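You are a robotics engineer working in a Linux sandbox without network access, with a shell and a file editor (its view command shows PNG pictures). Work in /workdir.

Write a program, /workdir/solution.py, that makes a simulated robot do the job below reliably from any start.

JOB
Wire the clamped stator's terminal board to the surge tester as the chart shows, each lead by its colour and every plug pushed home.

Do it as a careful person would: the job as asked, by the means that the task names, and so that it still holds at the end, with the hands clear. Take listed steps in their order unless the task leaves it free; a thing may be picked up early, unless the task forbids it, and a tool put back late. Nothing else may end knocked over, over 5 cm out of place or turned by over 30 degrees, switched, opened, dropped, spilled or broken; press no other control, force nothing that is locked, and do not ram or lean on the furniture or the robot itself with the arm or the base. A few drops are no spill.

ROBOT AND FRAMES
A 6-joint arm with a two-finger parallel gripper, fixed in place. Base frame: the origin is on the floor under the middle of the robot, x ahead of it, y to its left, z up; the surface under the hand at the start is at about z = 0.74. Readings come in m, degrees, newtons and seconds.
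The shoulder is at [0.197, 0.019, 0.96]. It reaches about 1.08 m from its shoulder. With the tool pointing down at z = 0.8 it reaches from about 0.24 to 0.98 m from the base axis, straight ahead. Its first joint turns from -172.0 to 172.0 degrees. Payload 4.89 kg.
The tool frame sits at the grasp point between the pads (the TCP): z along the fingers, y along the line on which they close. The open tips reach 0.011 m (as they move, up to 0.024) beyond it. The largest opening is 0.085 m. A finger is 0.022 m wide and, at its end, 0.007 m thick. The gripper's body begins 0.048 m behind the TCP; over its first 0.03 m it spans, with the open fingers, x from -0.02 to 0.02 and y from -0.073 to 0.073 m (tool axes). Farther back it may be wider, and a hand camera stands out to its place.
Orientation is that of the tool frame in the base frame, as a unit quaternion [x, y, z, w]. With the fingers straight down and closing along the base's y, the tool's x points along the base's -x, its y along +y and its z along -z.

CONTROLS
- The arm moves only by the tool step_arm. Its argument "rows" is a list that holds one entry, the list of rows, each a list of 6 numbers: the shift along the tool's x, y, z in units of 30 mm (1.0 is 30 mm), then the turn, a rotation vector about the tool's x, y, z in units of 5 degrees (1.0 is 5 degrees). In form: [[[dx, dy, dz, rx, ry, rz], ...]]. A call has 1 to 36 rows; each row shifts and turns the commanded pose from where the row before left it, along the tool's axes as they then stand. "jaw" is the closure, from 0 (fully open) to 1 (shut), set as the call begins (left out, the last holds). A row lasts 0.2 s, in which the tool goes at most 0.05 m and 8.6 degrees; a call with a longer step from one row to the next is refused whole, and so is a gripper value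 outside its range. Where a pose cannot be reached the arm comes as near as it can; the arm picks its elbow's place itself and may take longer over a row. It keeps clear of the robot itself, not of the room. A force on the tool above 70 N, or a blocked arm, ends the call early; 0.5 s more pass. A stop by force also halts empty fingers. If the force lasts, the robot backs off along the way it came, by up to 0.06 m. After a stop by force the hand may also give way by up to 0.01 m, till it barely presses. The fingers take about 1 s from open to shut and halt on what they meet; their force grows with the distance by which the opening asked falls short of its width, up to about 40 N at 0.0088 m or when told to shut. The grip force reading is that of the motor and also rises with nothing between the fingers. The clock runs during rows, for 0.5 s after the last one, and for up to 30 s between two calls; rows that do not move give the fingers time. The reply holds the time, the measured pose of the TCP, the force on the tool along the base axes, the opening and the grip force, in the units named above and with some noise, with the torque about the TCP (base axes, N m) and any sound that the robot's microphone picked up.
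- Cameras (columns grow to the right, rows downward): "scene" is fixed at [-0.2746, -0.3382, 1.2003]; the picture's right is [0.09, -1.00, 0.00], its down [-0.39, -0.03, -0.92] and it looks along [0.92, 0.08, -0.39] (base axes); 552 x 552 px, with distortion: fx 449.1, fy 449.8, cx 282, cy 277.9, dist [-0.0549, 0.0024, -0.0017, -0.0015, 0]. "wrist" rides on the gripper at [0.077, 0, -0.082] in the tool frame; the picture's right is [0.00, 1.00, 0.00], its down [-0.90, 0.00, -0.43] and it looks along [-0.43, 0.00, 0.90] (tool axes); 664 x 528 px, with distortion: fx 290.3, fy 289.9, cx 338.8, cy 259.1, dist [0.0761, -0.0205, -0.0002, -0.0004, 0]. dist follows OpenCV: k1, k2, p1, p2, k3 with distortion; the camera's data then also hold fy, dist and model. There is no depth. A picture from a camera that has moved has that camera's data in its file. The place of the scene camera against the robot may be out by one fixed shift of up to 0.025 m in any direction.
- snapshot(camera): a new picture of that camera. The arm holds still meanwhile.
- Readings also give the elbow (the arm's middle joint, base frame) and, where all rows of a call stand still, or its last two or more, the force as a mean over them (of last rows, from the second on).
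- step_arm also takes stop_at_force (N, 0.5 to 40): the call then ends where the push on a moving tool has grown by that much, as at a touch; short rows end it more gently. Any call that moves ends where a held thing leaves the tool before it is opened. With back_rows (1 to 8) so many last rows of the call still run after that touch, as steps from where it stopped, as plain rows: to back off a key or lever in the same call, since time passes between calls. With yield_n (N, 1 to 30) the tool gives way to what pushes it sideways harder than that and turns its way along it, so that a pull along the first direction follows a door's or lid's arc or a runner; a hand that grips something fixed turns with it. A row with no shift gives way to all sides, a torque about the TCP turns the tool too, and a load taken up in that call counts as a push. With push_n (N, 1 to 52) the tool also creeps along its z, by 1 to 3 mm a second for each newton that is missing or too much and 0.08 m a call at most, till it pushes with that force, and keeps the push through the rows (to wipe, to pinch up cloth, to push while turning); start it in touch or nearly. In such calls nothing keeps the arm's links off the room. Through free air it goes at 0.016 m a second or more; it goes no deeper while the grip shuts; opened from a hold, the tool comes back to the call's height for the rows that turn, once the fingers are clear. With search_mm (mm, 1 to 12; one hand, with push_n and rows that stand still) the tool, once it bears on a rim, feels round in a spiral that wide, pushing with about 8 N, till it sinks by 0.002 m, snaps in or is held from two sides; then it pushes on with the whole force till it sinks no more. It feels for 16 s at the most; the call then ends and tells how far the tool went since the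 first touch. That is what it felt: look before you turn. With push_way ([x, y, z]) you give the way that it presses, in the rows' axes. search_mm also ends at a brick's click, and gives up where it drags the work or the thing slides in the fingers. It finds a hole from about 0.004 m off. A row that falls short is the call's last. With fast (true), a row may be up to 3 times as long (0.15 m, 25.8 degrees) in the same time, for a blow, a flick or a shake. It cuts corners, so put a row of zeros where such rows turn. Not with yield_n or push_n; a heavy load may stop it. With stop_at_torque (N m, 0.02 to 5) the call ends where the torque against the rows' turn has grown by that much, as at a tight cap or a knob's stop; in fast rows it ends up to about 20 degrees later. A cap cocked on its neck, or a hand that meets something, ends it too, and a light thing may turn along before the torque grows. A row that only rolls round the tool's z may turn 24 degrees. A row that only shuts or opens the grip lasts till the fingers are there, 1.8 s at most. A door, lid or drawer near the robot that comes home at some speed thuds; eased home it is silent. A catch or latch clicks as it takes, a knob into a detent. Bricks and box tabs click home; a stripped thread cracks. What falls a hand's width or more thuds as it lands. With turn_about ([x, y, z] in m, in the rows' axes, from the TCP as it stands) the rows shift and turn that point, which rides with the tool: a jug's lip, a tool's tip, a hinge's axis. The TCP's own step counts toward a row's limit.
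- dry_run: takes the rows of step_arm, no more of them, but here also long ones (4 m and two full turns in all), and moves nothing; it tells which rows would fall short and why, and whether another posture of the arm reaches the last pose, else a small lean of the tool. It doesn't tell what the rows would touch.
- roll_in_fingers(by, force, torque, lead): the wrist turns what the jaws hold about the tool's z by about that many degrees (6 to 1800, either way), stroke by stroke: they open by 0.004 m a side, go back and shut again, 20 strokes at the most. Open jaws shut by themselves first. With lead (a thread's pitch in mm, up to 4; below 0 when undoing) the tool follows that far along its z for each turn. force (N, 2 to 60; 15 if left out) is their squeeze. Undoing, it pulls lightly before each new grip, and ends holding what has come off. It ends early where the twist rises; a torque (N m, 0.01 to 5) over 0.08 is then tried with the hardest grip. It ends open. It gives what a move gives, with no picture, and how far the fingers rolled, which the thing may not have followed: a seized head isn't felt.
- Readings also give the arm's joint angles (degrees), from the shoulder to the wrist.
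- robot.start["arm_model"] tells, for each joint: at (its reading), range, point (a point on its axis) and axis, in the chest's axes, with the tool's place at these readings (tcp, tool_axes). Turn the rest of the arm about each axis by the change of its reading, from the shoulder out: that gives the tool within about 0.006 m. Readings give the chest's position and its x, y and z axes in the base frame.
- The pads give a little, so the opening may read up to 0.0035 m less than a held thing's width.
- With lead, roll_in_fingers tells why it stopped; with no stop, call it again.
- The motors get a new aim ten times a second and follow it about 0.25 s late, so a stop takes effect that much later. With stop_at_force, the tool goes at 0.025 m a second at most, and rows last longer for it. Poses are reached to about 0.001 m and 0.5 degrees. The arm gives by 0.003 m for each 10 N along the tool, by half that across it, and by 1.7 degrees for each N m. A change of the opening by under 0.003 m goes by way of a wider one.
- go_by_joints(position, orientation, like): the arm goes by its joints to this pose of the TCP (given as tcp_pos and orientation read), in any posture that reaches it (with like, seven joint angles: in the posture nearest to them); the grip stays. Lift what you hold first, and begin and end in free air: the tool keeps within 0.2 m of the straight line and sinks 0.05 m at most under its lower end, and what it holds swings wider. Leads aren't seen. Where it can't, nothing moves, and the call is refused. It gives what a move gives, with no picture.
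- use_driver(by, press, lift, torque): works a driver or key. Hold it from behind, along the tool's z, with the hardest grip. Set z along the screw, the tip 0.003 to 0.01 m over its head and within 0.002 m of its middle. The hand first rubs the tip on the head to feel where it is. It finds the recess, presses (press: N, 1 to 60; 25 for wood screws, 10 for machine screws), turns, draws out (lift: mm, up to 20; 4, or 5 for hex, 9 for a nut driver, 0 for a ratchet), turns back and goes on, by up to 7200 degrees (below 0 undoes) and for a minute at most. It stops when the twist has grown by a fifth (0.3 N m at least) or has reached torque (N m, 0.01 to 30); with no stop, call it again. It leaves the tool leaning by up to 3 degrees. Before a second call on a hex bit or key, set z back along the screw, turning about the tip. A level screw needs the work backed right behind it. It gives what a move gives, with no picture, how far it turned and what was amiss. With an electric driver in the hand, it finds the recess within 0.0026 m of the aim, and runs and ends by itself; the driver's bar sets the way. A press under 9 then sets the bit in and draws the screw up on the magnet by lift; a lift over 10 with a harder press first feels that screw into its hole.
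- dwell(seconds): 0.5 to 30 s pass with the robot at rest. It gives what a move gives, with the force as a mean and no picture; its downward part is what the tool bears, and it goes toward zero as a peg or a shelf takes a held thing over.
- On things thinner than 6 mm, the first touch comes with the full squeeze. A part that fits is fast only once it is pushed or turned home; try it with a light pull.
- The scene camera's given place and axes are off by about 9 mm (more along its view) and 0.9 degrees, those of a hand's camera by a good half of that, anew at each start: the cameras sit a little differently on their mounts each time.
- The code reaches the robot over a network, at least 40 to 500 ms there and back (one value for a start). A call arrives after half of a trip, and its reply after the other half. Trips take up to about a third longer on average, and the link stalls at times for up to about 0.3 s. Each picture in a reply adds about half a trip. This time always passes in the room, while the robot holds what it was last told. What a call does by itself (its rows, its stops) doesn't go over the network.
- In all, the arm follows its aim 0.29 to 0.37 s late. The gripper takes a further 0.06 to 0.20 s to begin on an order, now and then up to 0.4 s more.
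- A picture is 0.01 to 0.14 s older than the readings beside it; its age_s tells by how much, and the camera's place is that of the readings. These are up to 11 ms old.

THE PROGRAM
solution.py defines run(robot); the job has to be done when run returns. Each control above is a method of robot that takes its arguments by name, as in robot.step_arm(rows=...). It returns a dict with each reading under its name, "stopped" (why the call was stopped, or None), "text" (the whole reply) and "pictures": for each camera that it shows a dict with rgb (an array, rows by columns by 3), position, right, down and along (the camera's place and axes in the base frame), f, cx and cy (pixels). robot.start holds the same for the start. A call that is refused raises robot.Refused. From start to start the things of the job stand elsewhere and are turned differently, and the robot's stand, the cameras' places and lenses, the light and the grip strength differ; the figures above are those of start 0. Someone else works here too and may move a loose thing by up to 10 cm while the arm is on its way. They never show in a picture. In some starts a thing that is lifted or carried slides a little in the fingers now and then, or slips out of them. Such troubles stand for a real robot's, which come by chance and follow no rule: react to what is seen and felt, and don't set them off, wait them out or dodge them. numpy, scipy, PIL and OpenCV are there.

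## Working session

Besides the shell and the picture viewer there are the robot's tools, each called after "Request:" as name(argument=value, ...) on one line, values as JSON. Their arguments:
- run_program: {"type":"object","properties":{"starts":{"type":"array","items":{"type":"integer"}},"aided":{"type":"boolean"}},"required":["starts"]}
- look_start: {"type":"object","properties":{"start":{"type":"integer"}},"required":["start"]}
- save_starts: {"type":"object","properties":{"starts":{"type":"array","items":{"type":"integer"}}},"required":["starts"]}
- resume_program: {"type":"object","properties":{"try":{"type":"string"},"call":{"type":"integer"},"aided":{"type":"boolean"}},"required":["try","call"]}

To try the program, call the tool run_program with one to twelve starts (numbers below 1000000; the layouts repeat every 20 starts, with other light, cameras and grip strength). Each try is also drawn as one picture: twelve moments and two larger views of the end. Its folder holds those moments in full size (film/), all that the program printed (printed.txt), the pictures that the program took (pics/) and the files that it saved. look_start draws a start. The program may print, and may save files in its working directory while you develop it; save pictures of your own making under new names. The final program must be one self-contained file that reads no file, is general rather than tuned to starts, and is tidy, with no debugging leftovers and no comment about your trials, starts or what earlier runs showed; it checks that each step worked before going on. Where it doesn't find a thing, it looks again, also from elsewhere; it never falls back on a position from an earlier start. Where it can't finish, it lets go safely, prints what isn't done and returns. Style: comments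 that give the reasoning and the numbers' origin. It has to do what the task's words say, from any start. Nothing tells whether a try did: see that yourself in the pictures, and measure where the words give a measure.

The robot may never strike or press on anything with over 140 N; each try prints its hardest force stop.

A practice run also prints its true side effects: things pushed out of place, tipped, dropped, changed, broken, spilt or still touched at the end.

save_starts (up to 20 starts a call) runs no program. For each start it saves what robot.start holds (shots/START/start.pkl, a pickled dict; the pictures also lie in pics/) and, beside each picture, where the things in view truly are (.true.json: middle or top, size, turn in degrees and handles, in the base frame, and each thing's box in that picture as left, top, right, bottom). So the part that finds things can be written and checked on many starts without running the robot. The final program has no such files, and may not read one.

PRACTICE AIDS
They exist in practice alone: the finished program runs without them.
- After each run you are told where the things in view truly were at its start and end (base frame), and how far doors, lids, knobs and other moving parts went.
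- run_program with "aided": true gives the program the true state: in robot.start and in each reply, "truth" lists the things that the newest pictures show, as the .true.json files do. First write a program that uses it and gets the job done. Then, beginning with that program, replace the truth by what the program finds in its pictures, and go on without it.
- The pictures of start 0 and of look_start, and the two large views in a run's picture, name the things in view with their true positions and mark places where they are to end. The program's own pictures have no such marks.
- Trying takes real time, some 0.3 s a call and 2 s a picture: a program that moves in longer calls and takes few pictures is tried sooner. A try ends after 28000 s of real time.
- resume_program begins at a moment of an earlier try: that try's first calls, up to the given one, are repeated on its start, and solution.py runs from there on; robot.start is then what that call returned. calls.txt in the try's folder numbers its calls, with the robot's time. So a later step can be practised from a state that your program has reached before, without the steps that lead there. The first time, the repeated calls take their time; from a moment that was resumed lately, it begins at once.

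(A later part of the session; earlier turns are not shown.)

Request:
run_program(starts=[260,261,269,272,273,274,276,277,278,279,270,265])

```text
start 260: the program ran to its end; ended at 1059 s after 356 calls; force stops 0; side effects: none; picture: runs/033_start260/film.png
truly, at the start (base frame, m): red test lead middle [0.843, -0.057, 0.743]; red plug middle [0.945, -0.153, 0.747], turned -141.0 degrees; red plug middle [0.915, -0.177, 0.747], turned -141.0 degrees; yellow test lead middle [0.428, -0.403, 0.743]; yellow plug middle [0.515, -0.515, 0.747], turned -155.0 degrees; yellow plug middle [0.48, -0.531, 0.747], turned -155.0 degrees; blue test lead middle [0.74, 0.011, 0.743]; blue plug middle [0.798, -0.117, 0.747], turned -164.0 degrees; blue plug middle [0.761, -0.128, 0.747], turned -164.0 degrees; black test lead middle [0.409, -0.513, 0.745]; black plug middle [0.493, -0.624, 0.747], turned -154.0 degrees; black plug middle [0.458, -0.642, 0.747], turned -154.0 degrees; white test lead middle [0.833, 0.153, 0.743]; white plug middle [0.9, 0.029, 0.747], turned -159.0 degrees; white plug middle [0.864, 0.016, 0.747], turned -159.0 degrees; green test lead middle [0.258, -0.487, 0.743]
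truly, at the end (base frame, m): red test lead middle [0.684, -0.23, 0.831]; red plug middle [0.564, -0.308, 0.793], turned -139.0 degrees; red plug middle [0.658, -0.139, 0.793], turned 97.0 degrees; yellow test lead middle [0.517, -0.249, 0.809]; yellow plug middle [0.627, -0.171, 0.793], turned -116.0 degrees; yellow plug middle [0.532, -0.339, 0.793], turned 57.0 degrees; blue test lead middle [0.624, -0.316, 0.836]; blue plug middle [0.501, -0.37, 0.793], turned 122.0 degrees; blue plug middle [0.596, -0.202, 0.793], turned 94.0 degrees; black test lead middle [0.599, -0.324, 0.856]; black plug middle [0.527, -0.271, 0.793], turned -3.0 degrees; black plug middle [0.664, -0.208, 0.793], turned 3.0 degrees; white test lead middle [0.548, -0.207, 0.801]; white plug middle [0.496, -0.302, 0.793], turned 126.0 degrees; white plug middle [0.633, -0.238, 0.793], turned 114.0 degrees; green test lead middle [0.6, -0.295, 0.855]
Trying again: the plug has slid in the fingers
Trying again: there is no room for the hand at the plug

start 261: the program ran to its end; ended at 1508 s after 469 calls; force stops 0; side effects: none; picture: runs/033_start261/film.png
truly, at the start (base frame, m): red test lead middle [0.848, 0.123, 0.743]; red plug middle [0.965, 0.046, 0.747], turned -131.0 degrees; red plug middle [0.94, 0.017, 0.747], turned -131.0 degrees; yellow test lead middle [0.477, -0.312, 0.743]; yellow plug middle [0.595, -0.388, 0.747], turned -131.0 degrees; yellow plug middle [0.57, -0.417, 0.747], turned -131.0 degrees; blue test lead middle [0.874, 0.012, 0.743]; blue plug middle [0.992, -0.064, 0.747], turned -131.0 degrees; blue plug middle [0.967, -0.093, 0.747], turned -131.0 degrees; black test lead middle [0.389, -0.41, 0.746]; black plug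 middle [0.446, -0.537, 0.748], turned 19.0 degrees; black plug middle [0.398, -0.547, 0.748], turned 2.0 degrees; white test lead middle [1.034, 0.107, 0.743]; white plug middle [1.117, -0.006, 0.747], turned -152.0 degrees; white plug middle [1.083, -0.024, 0.747], turned -152.0 degrees; green test lead middle [0.372, -0.436, 0.747]
truly, at the end (base frame, m): red test lead middle [0.791, -0.123, 0.828]; red plug middle [0.67, -0.201, 0.793], turned -166.0 degrees; red plug middle [0.764, -0.033, 0.793], turned 87.0 degrees; yellow test lead middle [0.733, -0.209, 0.837]; yellow plug middle [0.639, -0.233, 0.793], turned 24.0 degrees; yellow plug middle [0.733, -0.064, 0.793], turned 1.0 degrees; blue test lead middle [0.732, -0.198, 0.829]; blue plug middle [0.607, -0.264, 0.793], turned 128.0 degrees; blue plug middle [0.702, -0.095, 0.793], turned 102.0 degrees; black test lead middle [0.665, -0.081, 0.854]; black plug middle [0.633, -0.165, 0.793], turned 168.0 degrees; black plug middle [0.77, -0.101, 0.794], turned -68.0 degrees; white test lead middle [0.646, -0.114, 0.813]; white plug middle [0.739, -0.132, 0.793], turned 108.0 degrees; white plug middle [0.602, -0.196, 0.793], turned -51.0 degrees; green test lead middle [0.664, -0.112, 0.817]
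Trying again: the plug slipped out of the fingers
Trying again: the plug has slid in the fingers
Trying again: the plug slipped out of the fingers
Trying again: the plug has slid in the fingers
Trying again: the plug has slid in the fingers

start 269: the program ran to its end; ended at 1426 s after 402 calls; force stops 0; side effects: none; picture: runs/033_start269/film.png
truly, at the start (base frame, m): red test lead middle [0.684, 0.123, 0.743]; red plug middle [0.734, -0.008, 0.747], turned -167.0 degrees; red plug middle [0.697, -0.017, 0.747], turned -167.0 degrees; yellow test lead middle [0.225, -0.298, 0.743]; yellow plug middle [0.333, -0.387, 0.747], turned -137.0 degrees; yellow plug middle [0.305, -0.413, 0.747], turned -137.0 degrees; blue test lead middle [0.624, -0.029, 0.743]; blue plug middle [0.723, -0.128, 0.747], turned -143.0 degrees; blue plug middle [0.692, -0.151, 0.747], turned -143.0 degrees; black test lead middle [0.072, -0.533, 0.743]; black plug middle [0.211, -0.551, 0.747], turned -105.0 degrees; black plug middle [0.201, -0.588, 0.747], turned -105.0 degrees; white test lead middle [0.825, 0.178, 0.743]; white plug middle [0.873, 0.046, 0.747], turned -168.0 degrees; white plug middle [0.836, 0.038, 0.747], turned -168.0 degrees; green test lead middle [0.122, -0.363, 0.743]
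truly, at the end (base frame, m): red test lead middle [0.583, -0.197, 0.836]; red plug middle [0.457, -0.272, 0.793], turned 125.0 degrees; red plug middle [0.552, -0.104, 0.793], turned 90.0 degrees; yellow test lead middle [0.427, -0.198, 0.815]; yellow plug middle [0.426, -0.303, 0.793], turned 65.0 degrees; yellow plug middle [0.521, -0.135, 0.793], turned -22.0 degrees; blue test lead middle [0.4, -0.221, 0.804]; blue plug middle [0.49, -0.166, 0.793], turned 105.0 degrees; blue plug middle [0.395, -0.334, 0.793], turned -11.0 degrees; black test lead middle [0.491, -0.284, 0.849]; black plug middle [0.421, -0.236, 0.793], turned -10.0 degrees; black plug middle [0.558, -0.172, 0.794], turned -128.0 degrees; white test lead middle [0.436, -0.167, 0.804]; white plug middle [0.39, -0.266, 0.793], turned 124.0 degrees; white plug middle [0.527, -0.203, 0.793], turned 117.0 degrees; green test lead middle [0.458, -0.191, 0.837]
Trying again: the plug has slid in the fingers
Trying again: the plug has slid in the fingers

start 272: the program ran to its end; ended at 946 s after 316 calls; force stops 0; side effects: none; picture: runs/033_start272/film.png
truly, at the start (base frame, m): red test lead middle [0.716, 0.126, 0.743]; red plug middle [0.831, 0.045, 0.747], turned -133.0 degrees; red plug middle [0.805, 0.017, 0.748], turned -132.0 degrees; yellow test lead middle [0.311, -0.312, 0.745]; yellow plug middle [0.44, -0.368, 0.747], turned -120.0 degrees; yellow plug middle [0.42, -0.4, 0.747], turned -119.0 degrees; blue test lead middle [0.805, -0.01, 0.743]; blue plug middle [0.878, -0.13, 0.747], turned -157.0 degrees; blue plug middle [0.843, -0.145, 0.747], turned -157.0 degrees; black test lead middle [0.167, -0.476, 0.743]; black plug middle [0.307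, -0.485, 0.747], turned -102.0 degrees; black plug middle [0.299, -0.523, 0.747], turned -102.0 degrees; white test lead middle [0.846, 0.055, 0.743]; white plug middle [0.953, -0.001, 0.747], turned -97.0 degrees; white plug middle [0.949, -0.039, 0.747], turned -97.0 degrees; green test lead middle [0.322, -0.335, 0.743]
truly, at the end (base frame, m): red test lead middle [0.69, -0.174, 0.834]; red plug middle [0.564, -0.237, 0.793], turned 123.0 degrees; red plug middle [0.658, -0.069, 0.793], turned 95.0 degrees; yellow test lead middle [0.52, -0.173, 0.807]; yellow plug middle [0.532, -0.268, 0.793], turned 23.0 degrees; yellow plug middle [0.627, -0.099, 0.793], turned 20.0 degrees; blue test lead middle [0.623, -0.231, 0.837]; blue plug middle [0.501, -0.299, 0.793], turned 147.0 degrees; blue plug middle [0.596, -0.131, 0.793], turned 95.0 degrees; black test lead middle [0.601, -0.25, 0.848]; black plug middle [0.527, -0.2, 0.793], turned -5.0 degrees; black plug middle [0.664, -0.137, 0.793], turned -113.0 degrees; white test lead middle [0.549, -0.148, 0.801]; white plug middle [0.496, -0.231, 0.793], turned -96.0 degrees; white plug middle [0.633, -0.168, 0.793], turned 117.0 degrees; green test lead middle [0.556, -0.152, 0.821]

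start 273: the program ran to its end; ended at 1121 s after 385 calls; force stops 0; side effects: none; picture: runs/033_start273/film.png
truly, at the start (base frame, m): red test lead middle [0.404, 0.484, 0.743]; red plug middle [0.539, 0.522, 0.747], turned -82.0 degrees; red plug middle [0.544, 0.484, 0.747], turned -82.0 degrees; yellow test lead middle [0.357, -0.012, 0.743]; yellow plug middle [0.495, -0.033, 0.747], turned -107.0 degrees; yellow plug middle [0.484, -0.07, 0.747], turned -107.0 degrees; blue test lead middle [0.467, 0.384, 0.743]; blue plug middle [0.599, 0.424, 0.747], turned -75.0 degrees; blue plug middle [0.608, 0.387, 0.747], turned -75.0 degrees; black test lead middle [0.323, -0.286, 0.743]; black plug middle [0.456, -0.242, 0.747], turned -80.0 degrees; black plug middle [0.463, -0.279, 0.747], turned -80.0 degrees; white test lead middle [0.446, 0.574, 0.743]; white plug middle [0.585, 0.595, 0.747], turned -89.0 degrees; white plug middle [0.585, 0.556, 0.747], turned -89.0 degrees; green test lead middle [0.453, -0.09, 0.743]
truly, at the end (base frame, m): red test lead middle [0.497, 0.271, 0.833]; red plug middle [0.466, 0.131, 0.793], turned -101.0 degrees; red plug middle [0.414, 0.317, 0.793], turned 140.0 degrees; yellow test lead middle [0.388, 0.161, 0.797]; yellow plug middle [0.466, 0.087, 0.793], turned 107.0 degrees; yellow plug middle [0.414, 0.273, 0.793], turned 115.0 degrees; blue test lead middle [0.468, 0.185, 0.799]; blue plug middle [0.414, 0.229, 0.793], turned 140.0 degrees; blue plug middle [0.466, 0.043, 0.793], turned 108.0 degrees; black test lead middle [0.381, 0.211, 0.842]; black plug middle [0.466, 0.273, 0.793], turned -180.0 degrees; black plug middle [0.414, 0.131, 0.793], turned 40.0 degrees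; white test lead middle [0.389, 0.191, 0.8]; white plug middle [0.414, 0.087, 0.793], turned -169.0 degrees; white plug middle [0.466, 0.229, 0.793], turned 163.0 degrees; green test lead middle [0.396, 0.19, 0.809]

start 274: the program ran to its end; ended at 1190 s after 367 calls; force stops 0; side effects: none; picture: runs/033_start274/film.png
truly, at the start (base frame, m): red test lead middle [0.351, 0.711, 0.746]; red plug middle [0.491, 0.734, 0.747], turned -86.0 degrees; red plug middle [0.487, 0.692, 0.748], turned -88.0 degrees; yellow test lead middle [0.334, 0.176, 0.743]; yellow plug middle [0.474, 0.177, 0.747], turned -97.0 degrees; yellow plug middle [0.469, 0.139, 0.747], turned -97.0 degrees; blue test lead middle [0.377, 0.66, 0.745]; blue plug middle [0.515, 0.644, 0.747], turned -101.0 degrees; blue plug middle [0.507, 0.611, 0.747], turned -103.0 degrees; black test lead middle [0.353, 0.024, 0.744]; black plug middle [0.48, -0.035, 0.748], turned -124.0 degrees; black plug middle [0.459, -0.068, 0.748], turned -123.0 degrees; white test lead middle [0.407, 0.752, 0.744]; white plug middle [0.507, 0.85, 0.747], turned -55.0 degrees; white plug middle [0.531, 0.821, 0.747], turned -53.0 degrees; green test lead middle [0.391, -0.021, 0.744]
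truly, at the end (base frame, m): red test lead middle [0.389, 0.415, 0.799]; red plug middle [0.414, 0.517, 0.793], turned 141.0 degrees; red plug middle [0.466, 0.331, 0.793], turned 127.0 degrees; yellow test lead middle [0.511, 0.37, 0.846]; yellow plug middle [0.414, 0.473, 0.793], turned 136.0 degrees; yellow plug middle [0.466, 0.287, 0.793], turned 79.0 degrees; blue test lead middle [0.508, 0.382, 0.834]; blue plug middle [0.466, 0.243, 0.793], turned 174.0 degrees; blue plug middle [0.414, 0.429, 0.793], turned 129.0 degrees; black test lead middle [0.501, 0.345, 0.849]; black plug middle [0.414, 0.331, 0.793], turned 54.0 degrees; black plug middle [0.466, 0.473, 0.793], turned 35.0 degrees; white test lead middle [0.383, 0.395, 0.801]; white plug middle [0.466, 0.429, 0.793], turned -20.0 degrees; white plug middle [0.414, 0.287, 0.793], turned 1.0 degrees; green test lead middle [0.439, 0.372, 0.852]

start 276: the program ran to its end; ended at 1023 s after 324 calls; force stops 0; side effects: none; picture: runs/033_start276/film.png
truly, at the start (base frame, m): red test lead middle [0.687, -0.219, 0.743]; red plug middle [0.807, -0.291, 0.747], turned -129.0 degrees; red plug middle [0.783, -0.321, 0.747], turned -129.0 degrees; yellow test lead middle [0.183, -0.534, 0.743]; yellow plug middle [0.299, -0.615, 0.748], turned -118.0 degrees; blue test lead middle [0.629, -0.264, 0.743]; blue plug middle [0.736, -0.354, 0.747], turned -138.0 degrees; blue plug middle [0.708, -0.38, 0.747], turned -138.0 degrees; black test lead middle [0.278, -0.688, 0.743]; black plug middle [0.331, -0.818, 0.747], turned -165.0 degrees; black plug middle [0.295, -0.828, 0.747], turned -165.0 degrees; white test lead middle [0.699, -0.026, 0.743]; white plug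 middle [0.809, -0.113, 0.747], turned -137.0 degrees; white plug middle [0.781, -0.14, 0.747], turned -136.0 degrees; green test lead middle [0.257, -0.606, 0.745]
truly, at the end (base frame, m): red test lead middle [0.42, -0.338, 0.818]; red plug middle [0.422, -0.449, 0.794], turned 67.0 degrees; red plug middle [0.517, -0.281, 0.793], turned -6.0 degrees; yellow test lead middle [0.372, -0.375, 0.797]; yellow plug middle [0.391, -0.48, 0.793], turned -5.0 degrees; yellow plug middle [0.486, -0.312, 0.793], turned -14.0 degrees; blue test lead middle [0.484, -0.437, 0.834]; blue plug middle [0.455, -0.343, 0.793], turned 90.0 degrees; blue plug middle [0.36, -0.511, 0.793], turned 17.0 degrees; black test lead middle [0.445, -0.339, 0.824]; black plug middle [0.385, -0.413, 0.793], turned -8.0 degrees; black plug middle [0.523, -0.349, 0.793], turned -102.0 degrees; white test lead middle [0.485, -0.464, 0.844]; white plug middle [0.355, -0.444, 0.793], turned 89.0 degrees; white plug middle [0.491, -0.38, 0.794], turned 45.0 degrees; green test lead middle [0.423, -0.373, 0.799]

start 277: the program ran to its end; ended at 1885 s after 625 calls; force stops 0; side effects: none; picture: runs/033_start277/film.png
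truly, at the start (base frame, m): red test lead middle [0.658, -0.42, 0.743]; red plug middle [0.68, -0.558, 0.747], turned -178.0 degrees; red plug middle [0.642, -0.559, 0.747], turned -178.0 degrees; yellow test lead middle [0.146, -0.359, 0.743]; yellow plug middle [0.099, -0.493, 0.747], turned 144.0 degrees; yellow plug middle [0.067, -0.471, 0.747], turned 144.0 degrees; blue test lead middle [0.609, -0.316, 0.743]; blue plug middle [0.604, -0.456, 0.747], turned 170.0 degrees; blue plug middle [0.566, -0.45, 0.747], turned 170.0 degrees; black test lead middle [-0.069, -0.452, 0.743]; black plug middle [-0.067, -0.592, 0.747], turned 173.0 degrees; black plug middle [-0.105, -0.588, 0.747], turned 173.0 degrees; white test lead middle [0.768, -0.45, 0.743]; white plug middle [0.788, -0.589, 0.747], turned -179.0 degrees; white plug middle [0.75, -0.589, 0.747], turned -179.0 degrees; green test lead middle [0.038, -0.465, 0.743]
truly, at the end (base frame, m): red test lead middle [0.413, -0.503, 0.831]; red plug middle [0.281, -0.466, 0.794], turned 175.0 degrees; red plug middle [0.467, -0.414, 0.793], turned 43.0 degrees; yellow test lead middle [0.315, -0.385, 0.804]; yellow plug middle [0.423, -0.414, 0.793], turned 114.0 degrees; yellow plug middle [0.237, -0.466, 0.793], turned -15.0 degrees; blue test lead middle [0.282, -0.381, 0.801]; blue plug middle [0.193, -0.466, 0.793], turned 41.0 degrees; blue plug middle [0.379, -0.414, 0.793], turned 59.0 degrees; black test lead middle [0.348, -0.377, 0.813]; black plug middle [0.281, -0.414, 0.793], turned -134.0 degrees; black plug middle [0.423, -0.466, 0.794], turned 166.0 degrees; white test lead middle [0.34, -0.382, 0.792]; white plug middle [0.237, -0.414, 0.793], turned 67.0 degrees; white plug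 middle [0.379, -0.466, 0.793], turned 72.0 degrees; green test lead middle [0.332, -0.403, 0.819]
Trying again: the hand was stopped on its way: out of reach
Trying again: no loose black plug was seen
Trying again: no loose black plug was seen
Trying again: the fingers did not get down beside the plug
Trying again: the fingers did not get down beside the plug
Trying again: the fingers did not get down beside the plug
Trying again: the fingers did not get down beside the plug
Trying again: there is no way from here to the socket

start 278: the program ran to its end; ended at 1079 s after 366 calls; force stops 0; side effects: none; picture: runs/033_start278/film.png
truly, at the start (base frame, m): red test lead middle [0.721, 0.154, 0.744]; red plug middle [0.768, 0.021, 0.747], turned -165.0 degrees; red plug middle [0.712, 0.013, 0.748], turned -178.0 degrees; yellow test lead middle [0.344, -0.256, 0.754]; yellow plug middle [0.418, -0.368, 0.747], turned 36.0 degrees; yellow plug middle [0.387, -0.389, 0.747], turned 19.0 degrees; blue test lead middle [0.697, 0.058, 0.743]; blue plug middle [0.772, -0.06, 0.747], turned -157.0 degrees; blue plug middle [0.737, -0.075, 0.747], turned -157.0 degrees; black test lead middle [0.184, -0.436, 0.743]; black plug middle [0.276, -0.542, 0.747], turned -147.0 degrees; black plug middle [0.244, -0.563, 0.747], turned -147.0 degrees; white test lead middle [0.777, 0.179, 0.744]; white plug middle [0.887, 0.097, 0.747], turned -136.0 degrees; white plug middle [0.866, 0.068, 0.747], turned -138.0 degrees; green test lead middle [0.235, -0.29, 0.743]
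truly, at the end (base frame, m): red test lead middle [0.491, -0.115, 0.799]; red plug middle [0.493, -0.237, 0.793], turned 107.0 degrees; red plug middle [0.588, -0.068, 0.793], turned 106.0 degrees; yellow test lead middle [0.533, -0.185, 0.806]; yellow plug middle [0.557, -0.1, 0.793], turned -124.0 degrees; yellow plug middle [0.462, -0.268, 0.793], turned -113.0 degrees; blue test lead middle [0.548, -0.219, 0.817]; blue plug middle [0.431, -0.299, 0.793], turned 131.0 degrees; blue plug middle [0.525, -0.131, 0.793], turned 93.0 degrees; black test lead middle [0.535, -0.251, 0.845]; black plug middle [0.456, -0.2, 0.793], turned -4.0 degrees; black plug middle [0.593, -0.136, 0.793], turned 3.0 degrees; white test lead middle [0.48, -0.135, 0.797]; white plug middle [0.425, -0.231, 0.793], turned 152.0 degrees; white plug middle [0.562, -0.168, 0.793], turned 108.0 degrees; green test lead middle [0.495, -0.156, 0.811]
Trying again: the plug slipped out of the fingers
Trying again: the fingers closed to 7.2 mm, not on what they were meant for alone

start 279: the program ran to its end; ended at 1238 s after 440 calls; force stops 0; side effects: none; picture: runs/033_start279/film.png
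truly, at the start (base frame, m): red test lead middle [0.975, -0.016, 0.743]; red plug middle [1.048, -0.135, 0.747], turned -156.0 degrees; red plug middle [1.013, -0.151, 0.747], turned -156.0 degrees; yellow test lead middle [0.513, -0.332, 0.743]; yellow plug middle [0.593, -0.449, 0.747], turned -172.0 degrees; yellow plug middle [0.555, -0.454, 0.747], turned -172.0 degrees; blue test lead middle [0.71, 0.075, 0.743]; blue plug middle [0.839, 0.02, 0.747], turned -121.0 degrees; blue plug middle [0.819, -0.013, 0.747], turned -121.0 degrees; black test lead middle [0.287, -0.341, 0.743]; black plug middle [0.384, -0.443, 0.747], turned -144.0 degrees; black plug middle [0.353, -0.466, 0.747], turned -144.0 degrees; white test lead middle [1.055, 0.14, 0.743]; white plug middle [1.104, 0.009, 0.747], turned -167.0 degrees; white plug middle [1.066, 0.001, 0.747], turned -167.0 degrees; green test lead middle [0.408, -0.431, 0.743]
truly, at the end (base frame, m): red test lead middle [0.754, -0.163, 0.833]; red plug middle [0.634, -0.237, 0.793], turned -131.0 degrees; red plug middle [0.729, -0.069, 0.793], turned 98.0 degrees; yellow test lead middle [0.704, -0.231, 0.833]; yellow plug middle [0.603, -0.268, 0.793], turned 43.0 degrees; yellow plug middle [0.697, -0.099, 0.793], turned 13.0 degrees; blue test lead middle [0.575, -0.172, 0.799]; blue plug middle [0.572, -0.299, 0.793], turned 125.0 degrees; blue plug middle [0.667, -0.131, 0.793], turned 99.0 degrees; black test lead middle [0.672, -0.249, 0.849]; black plug middle [0.598, -0.2, 0.793], turned -8.0 degrees; black plug middle [0.735, -0.136, 0.794], turned -107.0 degrees; white test lead middle [0.617, -0.136, 0.8]; white plug middle [0.566, -0.231, 0.793], turned 129.0 degrees; white plug middle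 [0.704, -0.168, 0.793], turned 119.0 degrees; green test lead middle [0.635, -0.166, 0.82]
Trying again: the fingers closed to 7.2 mm, not on what they were meant for alone
Trying again: the plug slipped out of the fingers
Trying again: the fingers closed to 6.8 mm, not on what they were meant for alone

start 270: the program ran to its end; ended at 1006 s after 327 calls; force stops 0; side effects: none; picture: runs/033_start270/film.png
truly, at the start (base frame, m): red test lead middle [0.81, -0.014, 0.743]; red plug middle [0.927, -0.068, 0.747], turned -102.0 degrees; red plug middle [0.918, -0.105, 0.747], turned -102.0 degrees; yellow test lead middle [0.311, -0.316, 0.743]; yellow plug middle [0.42, -0.404, 0.747], turned -121.0 degrees; blue test lead middle [0.603, 0.104, 0.743]; blue plug middle [0.723, 0.032, 0.747], turned -129.0 degrees; blue plug middle [0.699, 0.002, 0.747], turned -129.0 degrees; black test lead middle [0.249, -0.548, 0.743]; black plug middle [0.389, -0.565, 0.747], turned -105.0 degrees; black plug middle [0.379, -0.602, 0.747], turned -105.0 degrees; white test lead middle [0.871, 0.127, 0.743]; white plug middle [0.974, 0.031, 0.747], turned -140.0 degrees; white plug middle [0.945, 0.007, 0.747], turned -140.0 degrees; green test lead middle [0.335, -0.405, 0.743]; green plug middle [0.434, -0.504, 0.747], turned -127.0 degrees
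truly, at the end (base frame, m): red test lead middle [0.643, -0.133, 0.834]; red plug middle [0.528, -0.202, 0.793], turned -100.0 degrees; red plug middle [0.623, -0.033, 0.793], turned 97.0 degrees; yellow test lead middle [0.594, -0.208, 0.835]; yellow plug middle [0.497, -0.233, 0.793], turned 35.0 degrees; yellow plug middle [0.591, -0.064, 0.793], turned 0.0 degrees; blue test lead middle [0.589, -0.199, 0.829]; blue plug middle [0.466, -0.264, 0.793], turned 131.0 degrees; blue plug middle [0.561, -0.096, 0.793], turned 96.0 degrees; black test lead middle [0.569, -0.214, 0.852]; black plug middle [0.491, -0.165, 0.793], turned -7.0 degrees; black plug middle [0.629, -0.102, 0.793], turned -133.0 degrees; white test lead middle [0.517, -0.102, 0.794]; white plug middle [0.46, -0.196, 0.793], turned 130.0 degrees; white plug middle [0.597, -0.132, 0.793], turned 117.0 degrees; green test lead middle [0.534, -0.122, 0.822]

start 265: the program ran to its end; ended at 1052 s after 344 calls; force stops 0; side effects: none; picture: runs/033_start265/film.png
truly, at the start (base frame, m): red test lead middle [0.901, -0.1, 0.743]; red plug middle [1.029, -0.157, 0.747], turned -122.0 degrees; red plug middle [1.009, -0.189, 0.747], turned -122.0 degrees; yellow test lead middle [0.475, -0.365, 0.743]; yellow plug middle [0.567, -0.471, 0.747], turned -147.0 degrees; yellow plug middle [0.536, -0.492, 0.747], turned -147.0 degrees; blue test lead middle [0.75, -0.032, 0.743]; blue plug middle [0.877, -0.089, 0.748], turned -122.0 degrees; blue plug middle [0.858, -0.122, 0.747], turned -122.0 degrees; black test lead middle [0.205, -0.562, 0.743]; black plug middle [0.345, -0.573, 0.747], turned -103.0 degrees; black plug middle [0.337, -0.611, 0.747],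 turned -103.0 degrees; white test lead middle [0.914, 0.053, 0.743]; white plug middle [1.013, -0.046, 0.747], turned -143.0 degrees; white plug middle [0.983, -0.069, 0.747], turned -143.0 degrees; green test lead middle [0.33, -0.417, 0.743]
truly, at the end (base frame, m): red test lead middle [0.754, -0.233, 0.832]; red plug middle [0.634, -0.308, 0.793], turned -139.0 degrees; red plug middle [0.729, -0.139, 0.793], turned 91.0 degrees; yellow test lead middle [0.606, -0.233, 0.808]; yellow plug middle [0.697, -0.17, 0.793], turned 136.0 degrees; yellow plug middle [0.603, -0.339, 0.793], turned 27.0 degrees; blue test lead middle [0.577, -0.244, 0.797]; blue plug middle [0.572, -0.37, 0.793], turned 110.0 degrees; blue plug middle [0.667, -0.202, 0.793], turned 99.0 degrees; black test lead middle [0.67, -0.319, 0.849]; black plug middle [0.597, -0.271, 0.793], turned -5.0 degrees; black plug middle [0.734, -0.207, 0.793], turned -127.0 degrees; white test lead middle [0.622, -0.207, 0.794]; white plug middle [0.566, -0.302, 0.793], turned 136.0 degrees; white plug middle [0.703, -0.238, 0.793], turned 111.0 degrees; green test lead middle [0.636, -0.223, 0.821]
Trying again: the fingers closed to 7.1 mm, not on what they were meant for alone
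```

```bash
cd /workdir; python3 bare.py 033; for s in 276 279; do echo == $s; grep -E "== | home | flat | last " runs/033_start$s/notes.txt | cut -c1-150; done
```

```text
260 shows [0.75 0.68 0.5  0.78 0.71 0.67 0.75 0.63 0.54 0.69 0.4  0.61] 
    flush [0.46 0.22 0.26 0.44 0.32 0.3  0.52 0.35 0.42 0.36 0.2  0.44]
261 shows [0.6  0.52 0.52 0.77 0.71 0.48 0.77 0.74 0.74 0.68 0.4  0.67] 
    flush [0.22 0.17 0.3  0.41 0.37 0.23 0.5  0.52 0.58 0.42 0.16 0.39]
265 shows [0.55 0.75 0.51 0.76 0.69 0.32 0.72 0.6  0.58 0.63 0.17 0.68] 
    flush [0.22 0.32 0.23 0.43 0.29 0.1  0.44 0.39 0.36 0.3  0.01 0.39]
269 shows [0.67 0.73 0.58 0.82 0.64 0.5  0.68 0.65 0.62 0.75 0.41 0.65] 
    flush [0.27 0.18 0.27 0.35 0.23 0.21 0.46 0.45 0.38 0.33 0.01 0.22]
270 shows [0.63 0.68 0.42 0.79 0.75 0.59 0.68 0.66 0.64 0.49 0.24 0.71] 
    flush [0.27 0.13 0.16 0.34 0.32 0.24 0.42 0.47 0.46 0.25 0.14 0.42]
272 shows [0.69 0.7  0.51 0.8  0.69 0.42 0.67 0.62 0.57 0.72 0.17 0.51] 
    flush [0.34 0.27 0.26 0.43 0.23 0.23 0.46 0.38 0.45 0.34 0.04 0.44]
273 shows [0.71 0.7  0.47 0.77 0.49 0.45 0.74 0.56 0.71 0.74 0.24 0.71] 
    flush [0.31 0.25 0.27 0.39 0.22 0.01 0.56 0.42 0.37 0.38 0.04 0.28]
274 shows [0.72 0.65 0.55 0.78 0.83 0.65 0.71 0.72 0.67 0.46 0.22 0.75] 
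    flush [0.5  0.34 0.27 0.35 0.32 0.3  0.36 0.41 0.4  0.22 0.13 0.57]
276 shows [0.68 0.55 0.51 0.77 0.74 0.72 0.66 0.63 0.6  0.74 0.39 0.58] 
    flush [0.33 0.29 0.2  0.38 0.39 0.25 0.44 0.46 0.47 0.33 0.03 0.28]
277 shows [0.64 0.65 0.6  0.8  0.82 0.25 0.78 0.74 0.72 0.7  0.28 0.64] 
    flush [ 0.34  0.15  0.11  0.38  0.34  0.11  0.33  0.32  0.29  0.09 -0.01  0.26]
278 shows [0.45 0.61 0.59 0.69 0.79 0.28 0.7  0.63 0.45 0.61 0.21 0.55] 
    flush [0.08 0.17 0.3  0.23 0.34 0.13 0.4  0.4  0.4  0.21 0.15 0.43]
279 shows [0.64 0.69 0.54 0.77 0.71 0.53 0.76 0.71 0.64 0.61 0.23 0.63] 
    flush [0.31 0.03 0.28 0.31 0.36 0.23 0.54 0.39 0.35 0.35 0.17 0.37]
== 276
[18 p8 t42.6] == yellow 7 connect 2 0
[32 p11 t108.2] home [ 0.     -0.1    -0.9757] [ 0.23  0.3  11.27] 1
[33 p11 t110.0] home [-0.1     0.     -0.9757] [ 1.01  1.7  19.64] 1
[35 p11 t112.8] flat 0.0 [ 0.79 -0.38 -3.25]
[36 p11 t114.8] last [-0.61  0.99 16.41]
[42 p12 t130.5] == yellow 4 connect 1 0
[56 p15 t183.6] home [ 0.      0.3    -0.4023] [ 0.26 -0.5  13.56] 1
[57 p15 t185.0] flat 0.1 [-1.73  1.04 -2.01]
[58 p15 t187.0] last [-1.15 -0.44 17.98]
[66 p17 t206.7] == green 11 connect 2 0
[66 p17 t206.7] == green 11 connect 2 0
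[80 p20 t272.6] home [-0.2     0.4    -1.1001] [ 0.12 -0.21 12.31] 1
[81 p20 t274.0] flat 0.1 [ 3.09 -0.33 -1.05]
[82 p20 t276.0] last [ 3.    0.81 19.08]
[88 p21 t291.5] == green 0 connect 1 0
[102 p24 t352.1] home [ 0.      0.3    -0.7184] [-0.66 -1.15 14.04] 1
[104 p24 t354.9] flat 0.0 [ 0.5  -4.57 -1.38]
[105 p24 t356.9] last [-0.21 -3.92 19.51]
[113 p26 t376.8] == black 9 connect 2 0
[126 p29 t410.0] home [ 0.2    -0.1    -1.1082] [-2.05  0.99 19.19] 1
[128 p29 t412.8] flat 0.0 [-4.98 -3.19  1.48]
[129 p29 t415.0] last [-4.23 -1.45 22.21]
[135 p30 t431.4] == black 1 connect 1 0
[150 p33 t492.0] home [-1.2     0.7     3.5994] [ 0.35  0.43 20.99] 0
[151 p33 t493.8] home [-1.6     1.     -0.0006] [-1.38  1.5  18.74] 1
[152 p33 t495.2] flat 0.2 [ 2.33 -1.37 -4.38]
[153 p33 t497.2] last [ 3.4  -0.21 12.07]
[161 p35 t519.1] == blue 5 connect 2 0
[161 p35 t519.1] == blue 5 connect 2 0
[176 p38 t589.1] home [-0.6     0.     -1.0037] [ 0.01  0.84 14.93] 1
[178 p38 t591.9] flat 0.0 [ 0.78 -0.24  0.07]
[179 p38 t594.0] last [ 0.56  0.02 18.63]
[185 p39 t610.0] == blue 8 connect 1 0
[200 p42 t670.5] home [ 0.1     0.2    -0.1302] [ 1.61  0.41 15.21] 1
[202 p42 t673.4] flat 0.2 [ 0.6  -0.34 -2.36]
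[203 p42 t675.4] last [ 1.57  0.34 14.81]
[209 p43 t691.9] == red 3 connect 2 0
[222 p46 t741.6] home [-0.4     0.3    -1.0968] [ 2.4  -2.16 14.47] 1
[224 p46 t744.5] flat 0.0 [ 2.99 -2.32 -0.76]
[225 p46 t746.7] last [ 0.65 -1.01 21.46]
[231 p47 t762.8] == red 6 connect 1 0
[247 p50 t823.0] home [0.     0.     0.0266] [ 0.26  1.28 14.76] 1
[248 p50 t824.5] flat 0.0 [ 0.04  0.72 -2.84]
[249 p50 t826.5] last [ 1.12  0.86 18.59]
[255 p51 t844.0] == white 2 connect 2 0
[272 p54 t885.8] home [-0.6    0.4    3.161] [-0.54 -1.94 18.7 ] 0
[273 p54 t887.6] home [-0.5    0.6    1.561] [-2.22 -1.29 19.82] 0
[274 p54 t889.4] home [-0.7    0.6   -0.639] [-2.26 -1.17 21.56] 1
[275 p54 t890.8] flat 0.1 [-1.14  0.33 -4.66]
[276 p54 t892.8] last [-1.45  1.1  10.92]
[282 p55 t909.6] == white 10 connect 1 0
[304 p58 t980.0] home [-1.4     0.8     0.7584] [-1.37  2.41 23.17] 1
[306 p58 t982.8] flat 0.0 [-0.68 -0.52 -2.9 ]
[307 p58 t984.8] last [ 2.72 -0.71 16.38]
== 279
[20 p9 t45.0] == blue 5 connect 2 0
[33 p12 t75.3] home [-0.3    -0.2    -1.2193] [-2.95 -2.58 14.79] 1
[35 p12 t78.1] flat -0.1 [ 0.09 -0.61  0.1 ]
[36 p12 t80.1] last [ 0.12  0.09 20.96]
[42 p13 t96.6] == blue 8 connect 1 0
[59 p16 t157.6] home [ 0.2     0.1    -0.9738] [ 1.81 -1.89 14.29] 1
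[61 p16 t160.3] flat 0.0 [ 1.19 -2.4   0.72]
[62 p16 t162.3] last [ 1.36  0.68 18.28]
[70 p18 t184.2] == red 3 connect 2 0
[70 p18 t184.2] == red 3 connect 2 0
[70 p18 t184.2] == red 3 move_plug 2 0
[89 p21 t237.0] == red 3 connect 2 1
[102 p24 t284.1] home [ 0.     -0.2     2.8467] [-2.12  0.69 11.64] 0
[103 p24 t285.9] home [-0.2    -0.5    -1.2533] [-1.7   0.46 10.16] 1
[104 p24 t287.7] home [-0.3    -0.4    -1.3533] [-2.64 -1.22 14.72] 1
[105 p24 t289.1] flat 0.1 [-0.3  -0.65 -4.33]
[106 p24 t291.1] last [-3.98  0.68  7.61]
[112 p25 t306.5] == red 6 connect 1 0
[128 p28 t377.4] home [ 0.1    -0.1    -1.8141] [-2.51  0.39 10.18] 1
[129 p28 t379.2] home [ 0.1    -0.2    -1.9141] [-2.64  0.47 16.54] 1
[131 p28 t382.0] flat -0.1 [ 2.72 -0.77  0.  ]
[132 p28 t384.0] last [ 1.57 -1.02 20.21]
[140 p30 t404.1] == white 2 connect 2 0
[140 p30 t404.1] == white 2 connect 2 0
[140 p30 t404.1] == white 2 move_plug 2 0
[140 p30 t404.1] == white 2 move_plug 2 0
[140 p30 t404.1] == white 2 draw_cable 2 0
[158 p33 t450.3] == white 2 connect 2 1
[158 p33 t450.3] == white 2 connect 2 1
[158 p33 t450.3] == white 2 move_plug 2 1
[180 p38 t493.7] == white 2 connect 2 2
[193 p41 t544.9] home [-0.3    -0.1    -1.1286] [ 0.89 -1.51 11.18] 1
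[194 p41 t546.7] home [-0.3    -0.1    -1.2286] [-0.36 -0.68 16.01] 1
[196 p41 t549.5] flat 0.1 [-0.15 -0.4   0.05]
[197 p41 t551.5] last [-1.32  1.82 15.48]
[203 p42 t566.7] == white 10 connect 1 0
[219 p45 t633.9] home [ 0.1    -0.2    -0.8474] [-1.21 -0.06 19.  ] 1
[221 p45 t636.7] flat 0.0 [ 1.68 -3.04  1.09]
[222 p45 t638.7] last [-0.7  -2.09 22.23]
[230 p47 t659.8] == yellow 7 connect 2 0
[230 p47 t659.8] == yellow 7 connect 2 0
[230 p47 t659.8] == yellow 7 move_plug 2 0
[254 p52 t731.7] home [-0.4     0.5    -1.8346] [-2.87 -1.71 12.05] 1
[256 p52 t734.5] flat 0.0 [-0.18 -0.26  0.11]
[257 p52 t736.5] last [-1.6   0.09 18.89]
[265 p54 t757.2] == yellow 4 connect 1 0
[265 p54 t757.2] == yellow 4 move_plug 1 0
[286 p58 t805.3] == yellow 4 connect 1 1
[309 p61 t881.4] home [-0.1     0.4    -1.0888] [-3.43  1.28 13.58] 1
[311 p61 t884.2] flat 0.1 [-2.77  1.88  0.52]
[312 p61 t886.2] last [-3.82  0.88 16.52]
[318 p62 t902.8] == green 11 connect 2 0
[331 p65 t936.7] home [-0.2   -0.1   -1.393] [-0.72 -3.39 12.  ] 1
[332 p65 t938.5] home [-0.3   -0.2   -1.593] [ 1.71 -3.17 19.  ] 1
[333 p65 t939.9] flat 0.1 [-0.71  1.84 -1.39]
[334 p65 t941.9] last [-3.05  2.37 16.21]
[340 p66 t958.0] == green 0 connect 1 0
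[357 p69 t1020.6] home [-0.3     0.3     0.0748] [-3.29 -1.56  9.98] 1
[358 p69 t1022.5] home [-0.4     0.1    -0.8252] [-1.2  -1.18 11.76] 1
[359 p69 t1024.2] home [-0.4    -0.2    -1.2252] [-1.22 -1.06 17.84] 1
[360 p69 t1025.6] flat 0.1 [-0.38 -1.17 -3.5 ]
[361 p69 t1027.7] last [ 0.53  0.52 10.49]
[367 p70 t1043.8] == black 9 connect 2 0
[384 p73 t1085.8] home [ 0.    -0.2   -1.273] [-3.64  1.5   9.76] 1
[385 p73 t1087.6] home [-0.1    0.    -1.373] [-3.47  0.22 14.2 ] 1
[386 p73 t1089.0] flat 0.1 [-3.96  2.16 -1.95]
[387 p73 t1091.0] last [-4.09  2.42 13.91]
[393 p74 t1107.5] == black 1 connect 1 0
[415 p77 t1178.6] home [-0.1     1.1     1.5824] [-0.34 -1.4  18.73] 0
[416 p77 t1180.4] home [0.     1.     0.0824] [-0.59 -0.86 20.53] 1
[418 p77 t1183.2] flat 0.2 [ 0.66 -0.8   0.79]
[419 p77 t1185.2] last [-0.56 -1.   18.32]
```

```bash
cd /workdir && grep -v -E "\] (in|near|home|flat|last|held|home\?|lift|plan) |heard: snap|stopped in row" runs/033_start277/notes.txt | cut -c1-230
```

```text
[4 p1 t14.2] units 0 0 3
[6 p2 t17.3] units 2 0 3
[8 p3 t21.0] units 3 3 3
[14 p6 t31.3] survey 46 0.0818 [-0.0033  0.0009 -0.002  -0.0021 -0.0021  0.0107] [array([ 0.4233, -0.4396,  0.7803, -1.5732]), array([ 0.2372, -0.4392,  0.7801, -1.5732])]
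[16 p7 t35.0] chart [['green', 'black', 'white', 'red', 'yellow', 'blue'], ['red', 'yellow', 'blue', 'black', 'white', 'green']] ['red', 'yellow', 'blue', 'black', 'white', 'green']
[22 p10 t49.3] seen red 1.00 3.5, red 1.00 3.1, blu 1.00 2.4, blu 1.00 3.5, whi 0.97 4.4, whi 0.94 4.9, []
[22 p10 t49.3] == blue 5 connect 2 0
[27 p11 t62.2] grip 0.0146 [-0.18  0.08  0.16]
[44 p14 t103.2] seen red 1.00 3.5, red 1.00 3.1, blu 0.91 0.7, whi 0.97 4.4, whi 0.94 4.9, []
[44 p14 t103.2] == blue 8 connect 1 0
[50 p15 t117.9] grip 0.0148 [0.   0.   0.12]
[67 p18 t179.0] seen red 1.00 3.5, red 1.00 3.1, whi 0.97 4.7, whi 0.94 4.5, []
[67 p18 t179.0] == red 3 connect 2 0
[72 p19 t190.8] grip 0.0149 [-1.39  0.04  2.68]
[89 p22 t234.6] seen red 1.00 1.0, whi 0.97 4.4, whi 0.91 5.0, []
[89 p22 t234.6] == red 6 connect 1 0
[95 p23 t247.9] grip 0.0149 [-0.1  -0.13  0.2 ]
[111 p26 t313.1] seen whi 1.00 4.2, whi 0.91 5.0, []
[111 p26 t313.1] == white 2 connect 2 0
[119 p27 t339.2] grip 0.015 [ 0.01 -0.02 -0.07]
[135 p30 t380.8] seen whi 0.94 1.3, []
[135 p30 t380.8] == white 10 connect 1 0
[143 p31 t406.9] grip 0.0149 [0.1  0.16 0.35]
[161 p34 t472.2] seen yel 1.00 2.3, yel 1.00 3.4, gre 1.00 5.7, gre 1.00 9.2, bla 1.00 4.3, bla 1.00 4.0, []
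[163 p35 t477.5] == yellow 7 connect 2 0
[163 p35 t477.5] == yellow 7 connect 2 0
[169 p36 t494.8] grip 0.0149 [-0.05  0.14  0.1 ]
[187 p39 t577.6] seen yel 0.91 1.5, gre 1.00 11.7, gre 1.00 12.2, bla 1.00 4.3, bla 1.00 4.0, []
[189 p40 t582.6] == yellow 4 connect 1 0
[195 p41 t597.3] grip 0.0148 [0.2  0.15 0.18]
[216 p44 t670.1] seen gre 1.00 2.7, gre 1.00 3.2, bla 1.00 4.3, bla 1.00 4.0, []
[218 p45 t675.3] == green 11 connect 2 0
[218 p45 t675.3] == green 11 connect 2 0
[218 p45 t675.3] == green 11 move_plug 2 0
[218 p45 t675.3] move [ 0.1546 -0.2733  0.0075] [ 0.06   -0.33    0.0075] -52.9261 -0.016 -1 0 0.2618 0 True
[223 p46 t687.8] grip 0.0148 [ 0.15  0.01 -0.19]
[227 p46 t701.1] lean 30.0 -80.0 [-0.3569  0.66   -0.0915]
[228 p46 t702.6] grip 0.0147 [-0.22 -0.25 -0.12]
[229 p47 t702.6] caged 2.1
[245 p50 t760.8] seen gre 1.00 -0.0, bla 1.00 4.3, bla 1.00 4.0, []
[247 p51 t766.5] == green 0 connect 1 0
[247 p51 t766.5] == green 0 move_plug 1 0
[247 p51 t766.5] move [ 0.0588 -0.2465  0.0076] [ 0.06   -0.33    0.0075] -15.5599 -0.016 -1 0 0.0 0 True
[252 p52 t779.8] grip 0.015 [-0.18 -0.02 -0.01]
[256 p52 t792.5] lean 30.0 -10.0 [ 0.8431 -0.24    0.3085]
[257 p52 t794.2] grip 0.0148 [ 0.28 -0.06 -0.06]
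[258 p53 t794.2] caged 3.9
[260 p53 t797.9] lean 30.0 -10.0 [ 0.704  -0.1232 -0.7915]
[261 p53 t799.8] grip 0.0147 [ 0.02 -0.27  0.34]
[262 p54 t799.8] caged -0.7
[280 p57 t872.0] seen bla 1.00 4.3, bla 0.97 4.1, []
[282 p58 t877.6] == black 9 connect 2 0
[282 p58 t877.6] == black 9 connect 2 0
[282 p58 t877.6] == black 9 move_plug 2 0
[282 p58 t877.6] move [ 0.1507 -0.3961  0.0075] [ 0.12   -0.36    0.0075] -44.6406 -0.016 -1 0 0.2618 -0.26 True
[287 p59 t889.9] grip 0.0151 [-0.36 -0.17  0.18]
[291 p59 t900.8] lean 30.0 -50.0 [-0.1101  0.0864  0.7085]
[292 p59 t902.4] grip 0.0152 [0.23 0.26 0.63]
[293 p60 t902.4] caged -0.0
[311 p64 t960.3]   ~  ['out of reach, approached as far as the arm can: row 2 (row 2: joint 4 ']
[312 p64 t961.4]   ~  ['out of reach, approached as far as the arm can: row 1 (row 1: joint 4 ']
[312 p64 t961.4] trouble the hand was stopped on its way: out of reach
[319 p65 t985.4] seen bla 1.00 3.9, ['bla']
[321 p66 t990.0] == black 9 connect 1 1
[327 p67 t1004.4] grip 0.0149 [ 0.27 -0.14  0.25]
[334 p69 t1038.2] stick 10.9993
[348 p70 t1073.8] seen bla 0.79 0.3, []
[358 p73 t1096.1] trouble no loose black plug was seen
[373 p80 t1131.5] seen bla 0.79 -0.2, []
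[379 p83 t1149.2] trouble no loose black plug was seen
[404 p95 t1209.7] == black 1 haul 0 2
[408 p97 t1223.3] haul black 9 1 -1 [0.09   0.33   0.0075] -30.0 -10.0
[412 p97 t1241.8] trouble the fingers did not get down beside the plug
[424 p102 t1274.5] seen bla 0.79 1.5, []
[430 p105 t1288.3] == black 1 haul 0 3
[434 p107 t1301.2] haul black 9 1 -1 [0.09   0.3    0.0075] -20.0 0.0
[438 p107 t1316.5] trouble the fingers did not get down beside the plug
[464 p119 t1389.5] == black 1 haul 0 4
[468 p121 t1402.8] haul black 9 1 -1 [0.12   0.33   0.0075] -40.0 0.0
[472 p121 t1417.9] trouble the fingers did not get down beside the plug
[498 p133 t1494.3] == black 1 haul 0 5
[502 p135 t1508.0] haul black 9 1 -1 [0.12   0.3    0.0075] -10.0 0.0
[506 p135 t1523.8] trouble the fingers did not get down beside the plug
[532 p147 t1597.9] == black 1 haul 0 6
[536 p149 t1611.6] haul black 9 1 -1 [0.06   0.33   0.0075] 0.0 0.0
[541 p149 t1629.7] grip 0.0149 [-0.55  1.18  1.  ]
[542 p149 t1632.8]   ~  ['heard: pop']
[553 p151 t1693.6] stick 11.3813
[573 p157 t1734.7] doubted [] []
[575 p158 t1738.8] seen bla 0.97 0.1, []
[575 p158 t1738.8] == black 9 connect 1 0
[583 p159 t1762.2] grip 0.0149 [0.07 0.04 4.  ]
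[583 p159 t1762.2] trouble there is no way from here to the socket
[588 p160 t1776.6] seen bla 0.94 1.2, []
[590 p161 t1780.3] == black 9 connect 1 1
[597 p162 t1802.8] grip 0.0147 [0.36 0.09 0.34]
[624 p170 t1881.2] doubted [] []
[625 p170 t1884.5] end
```

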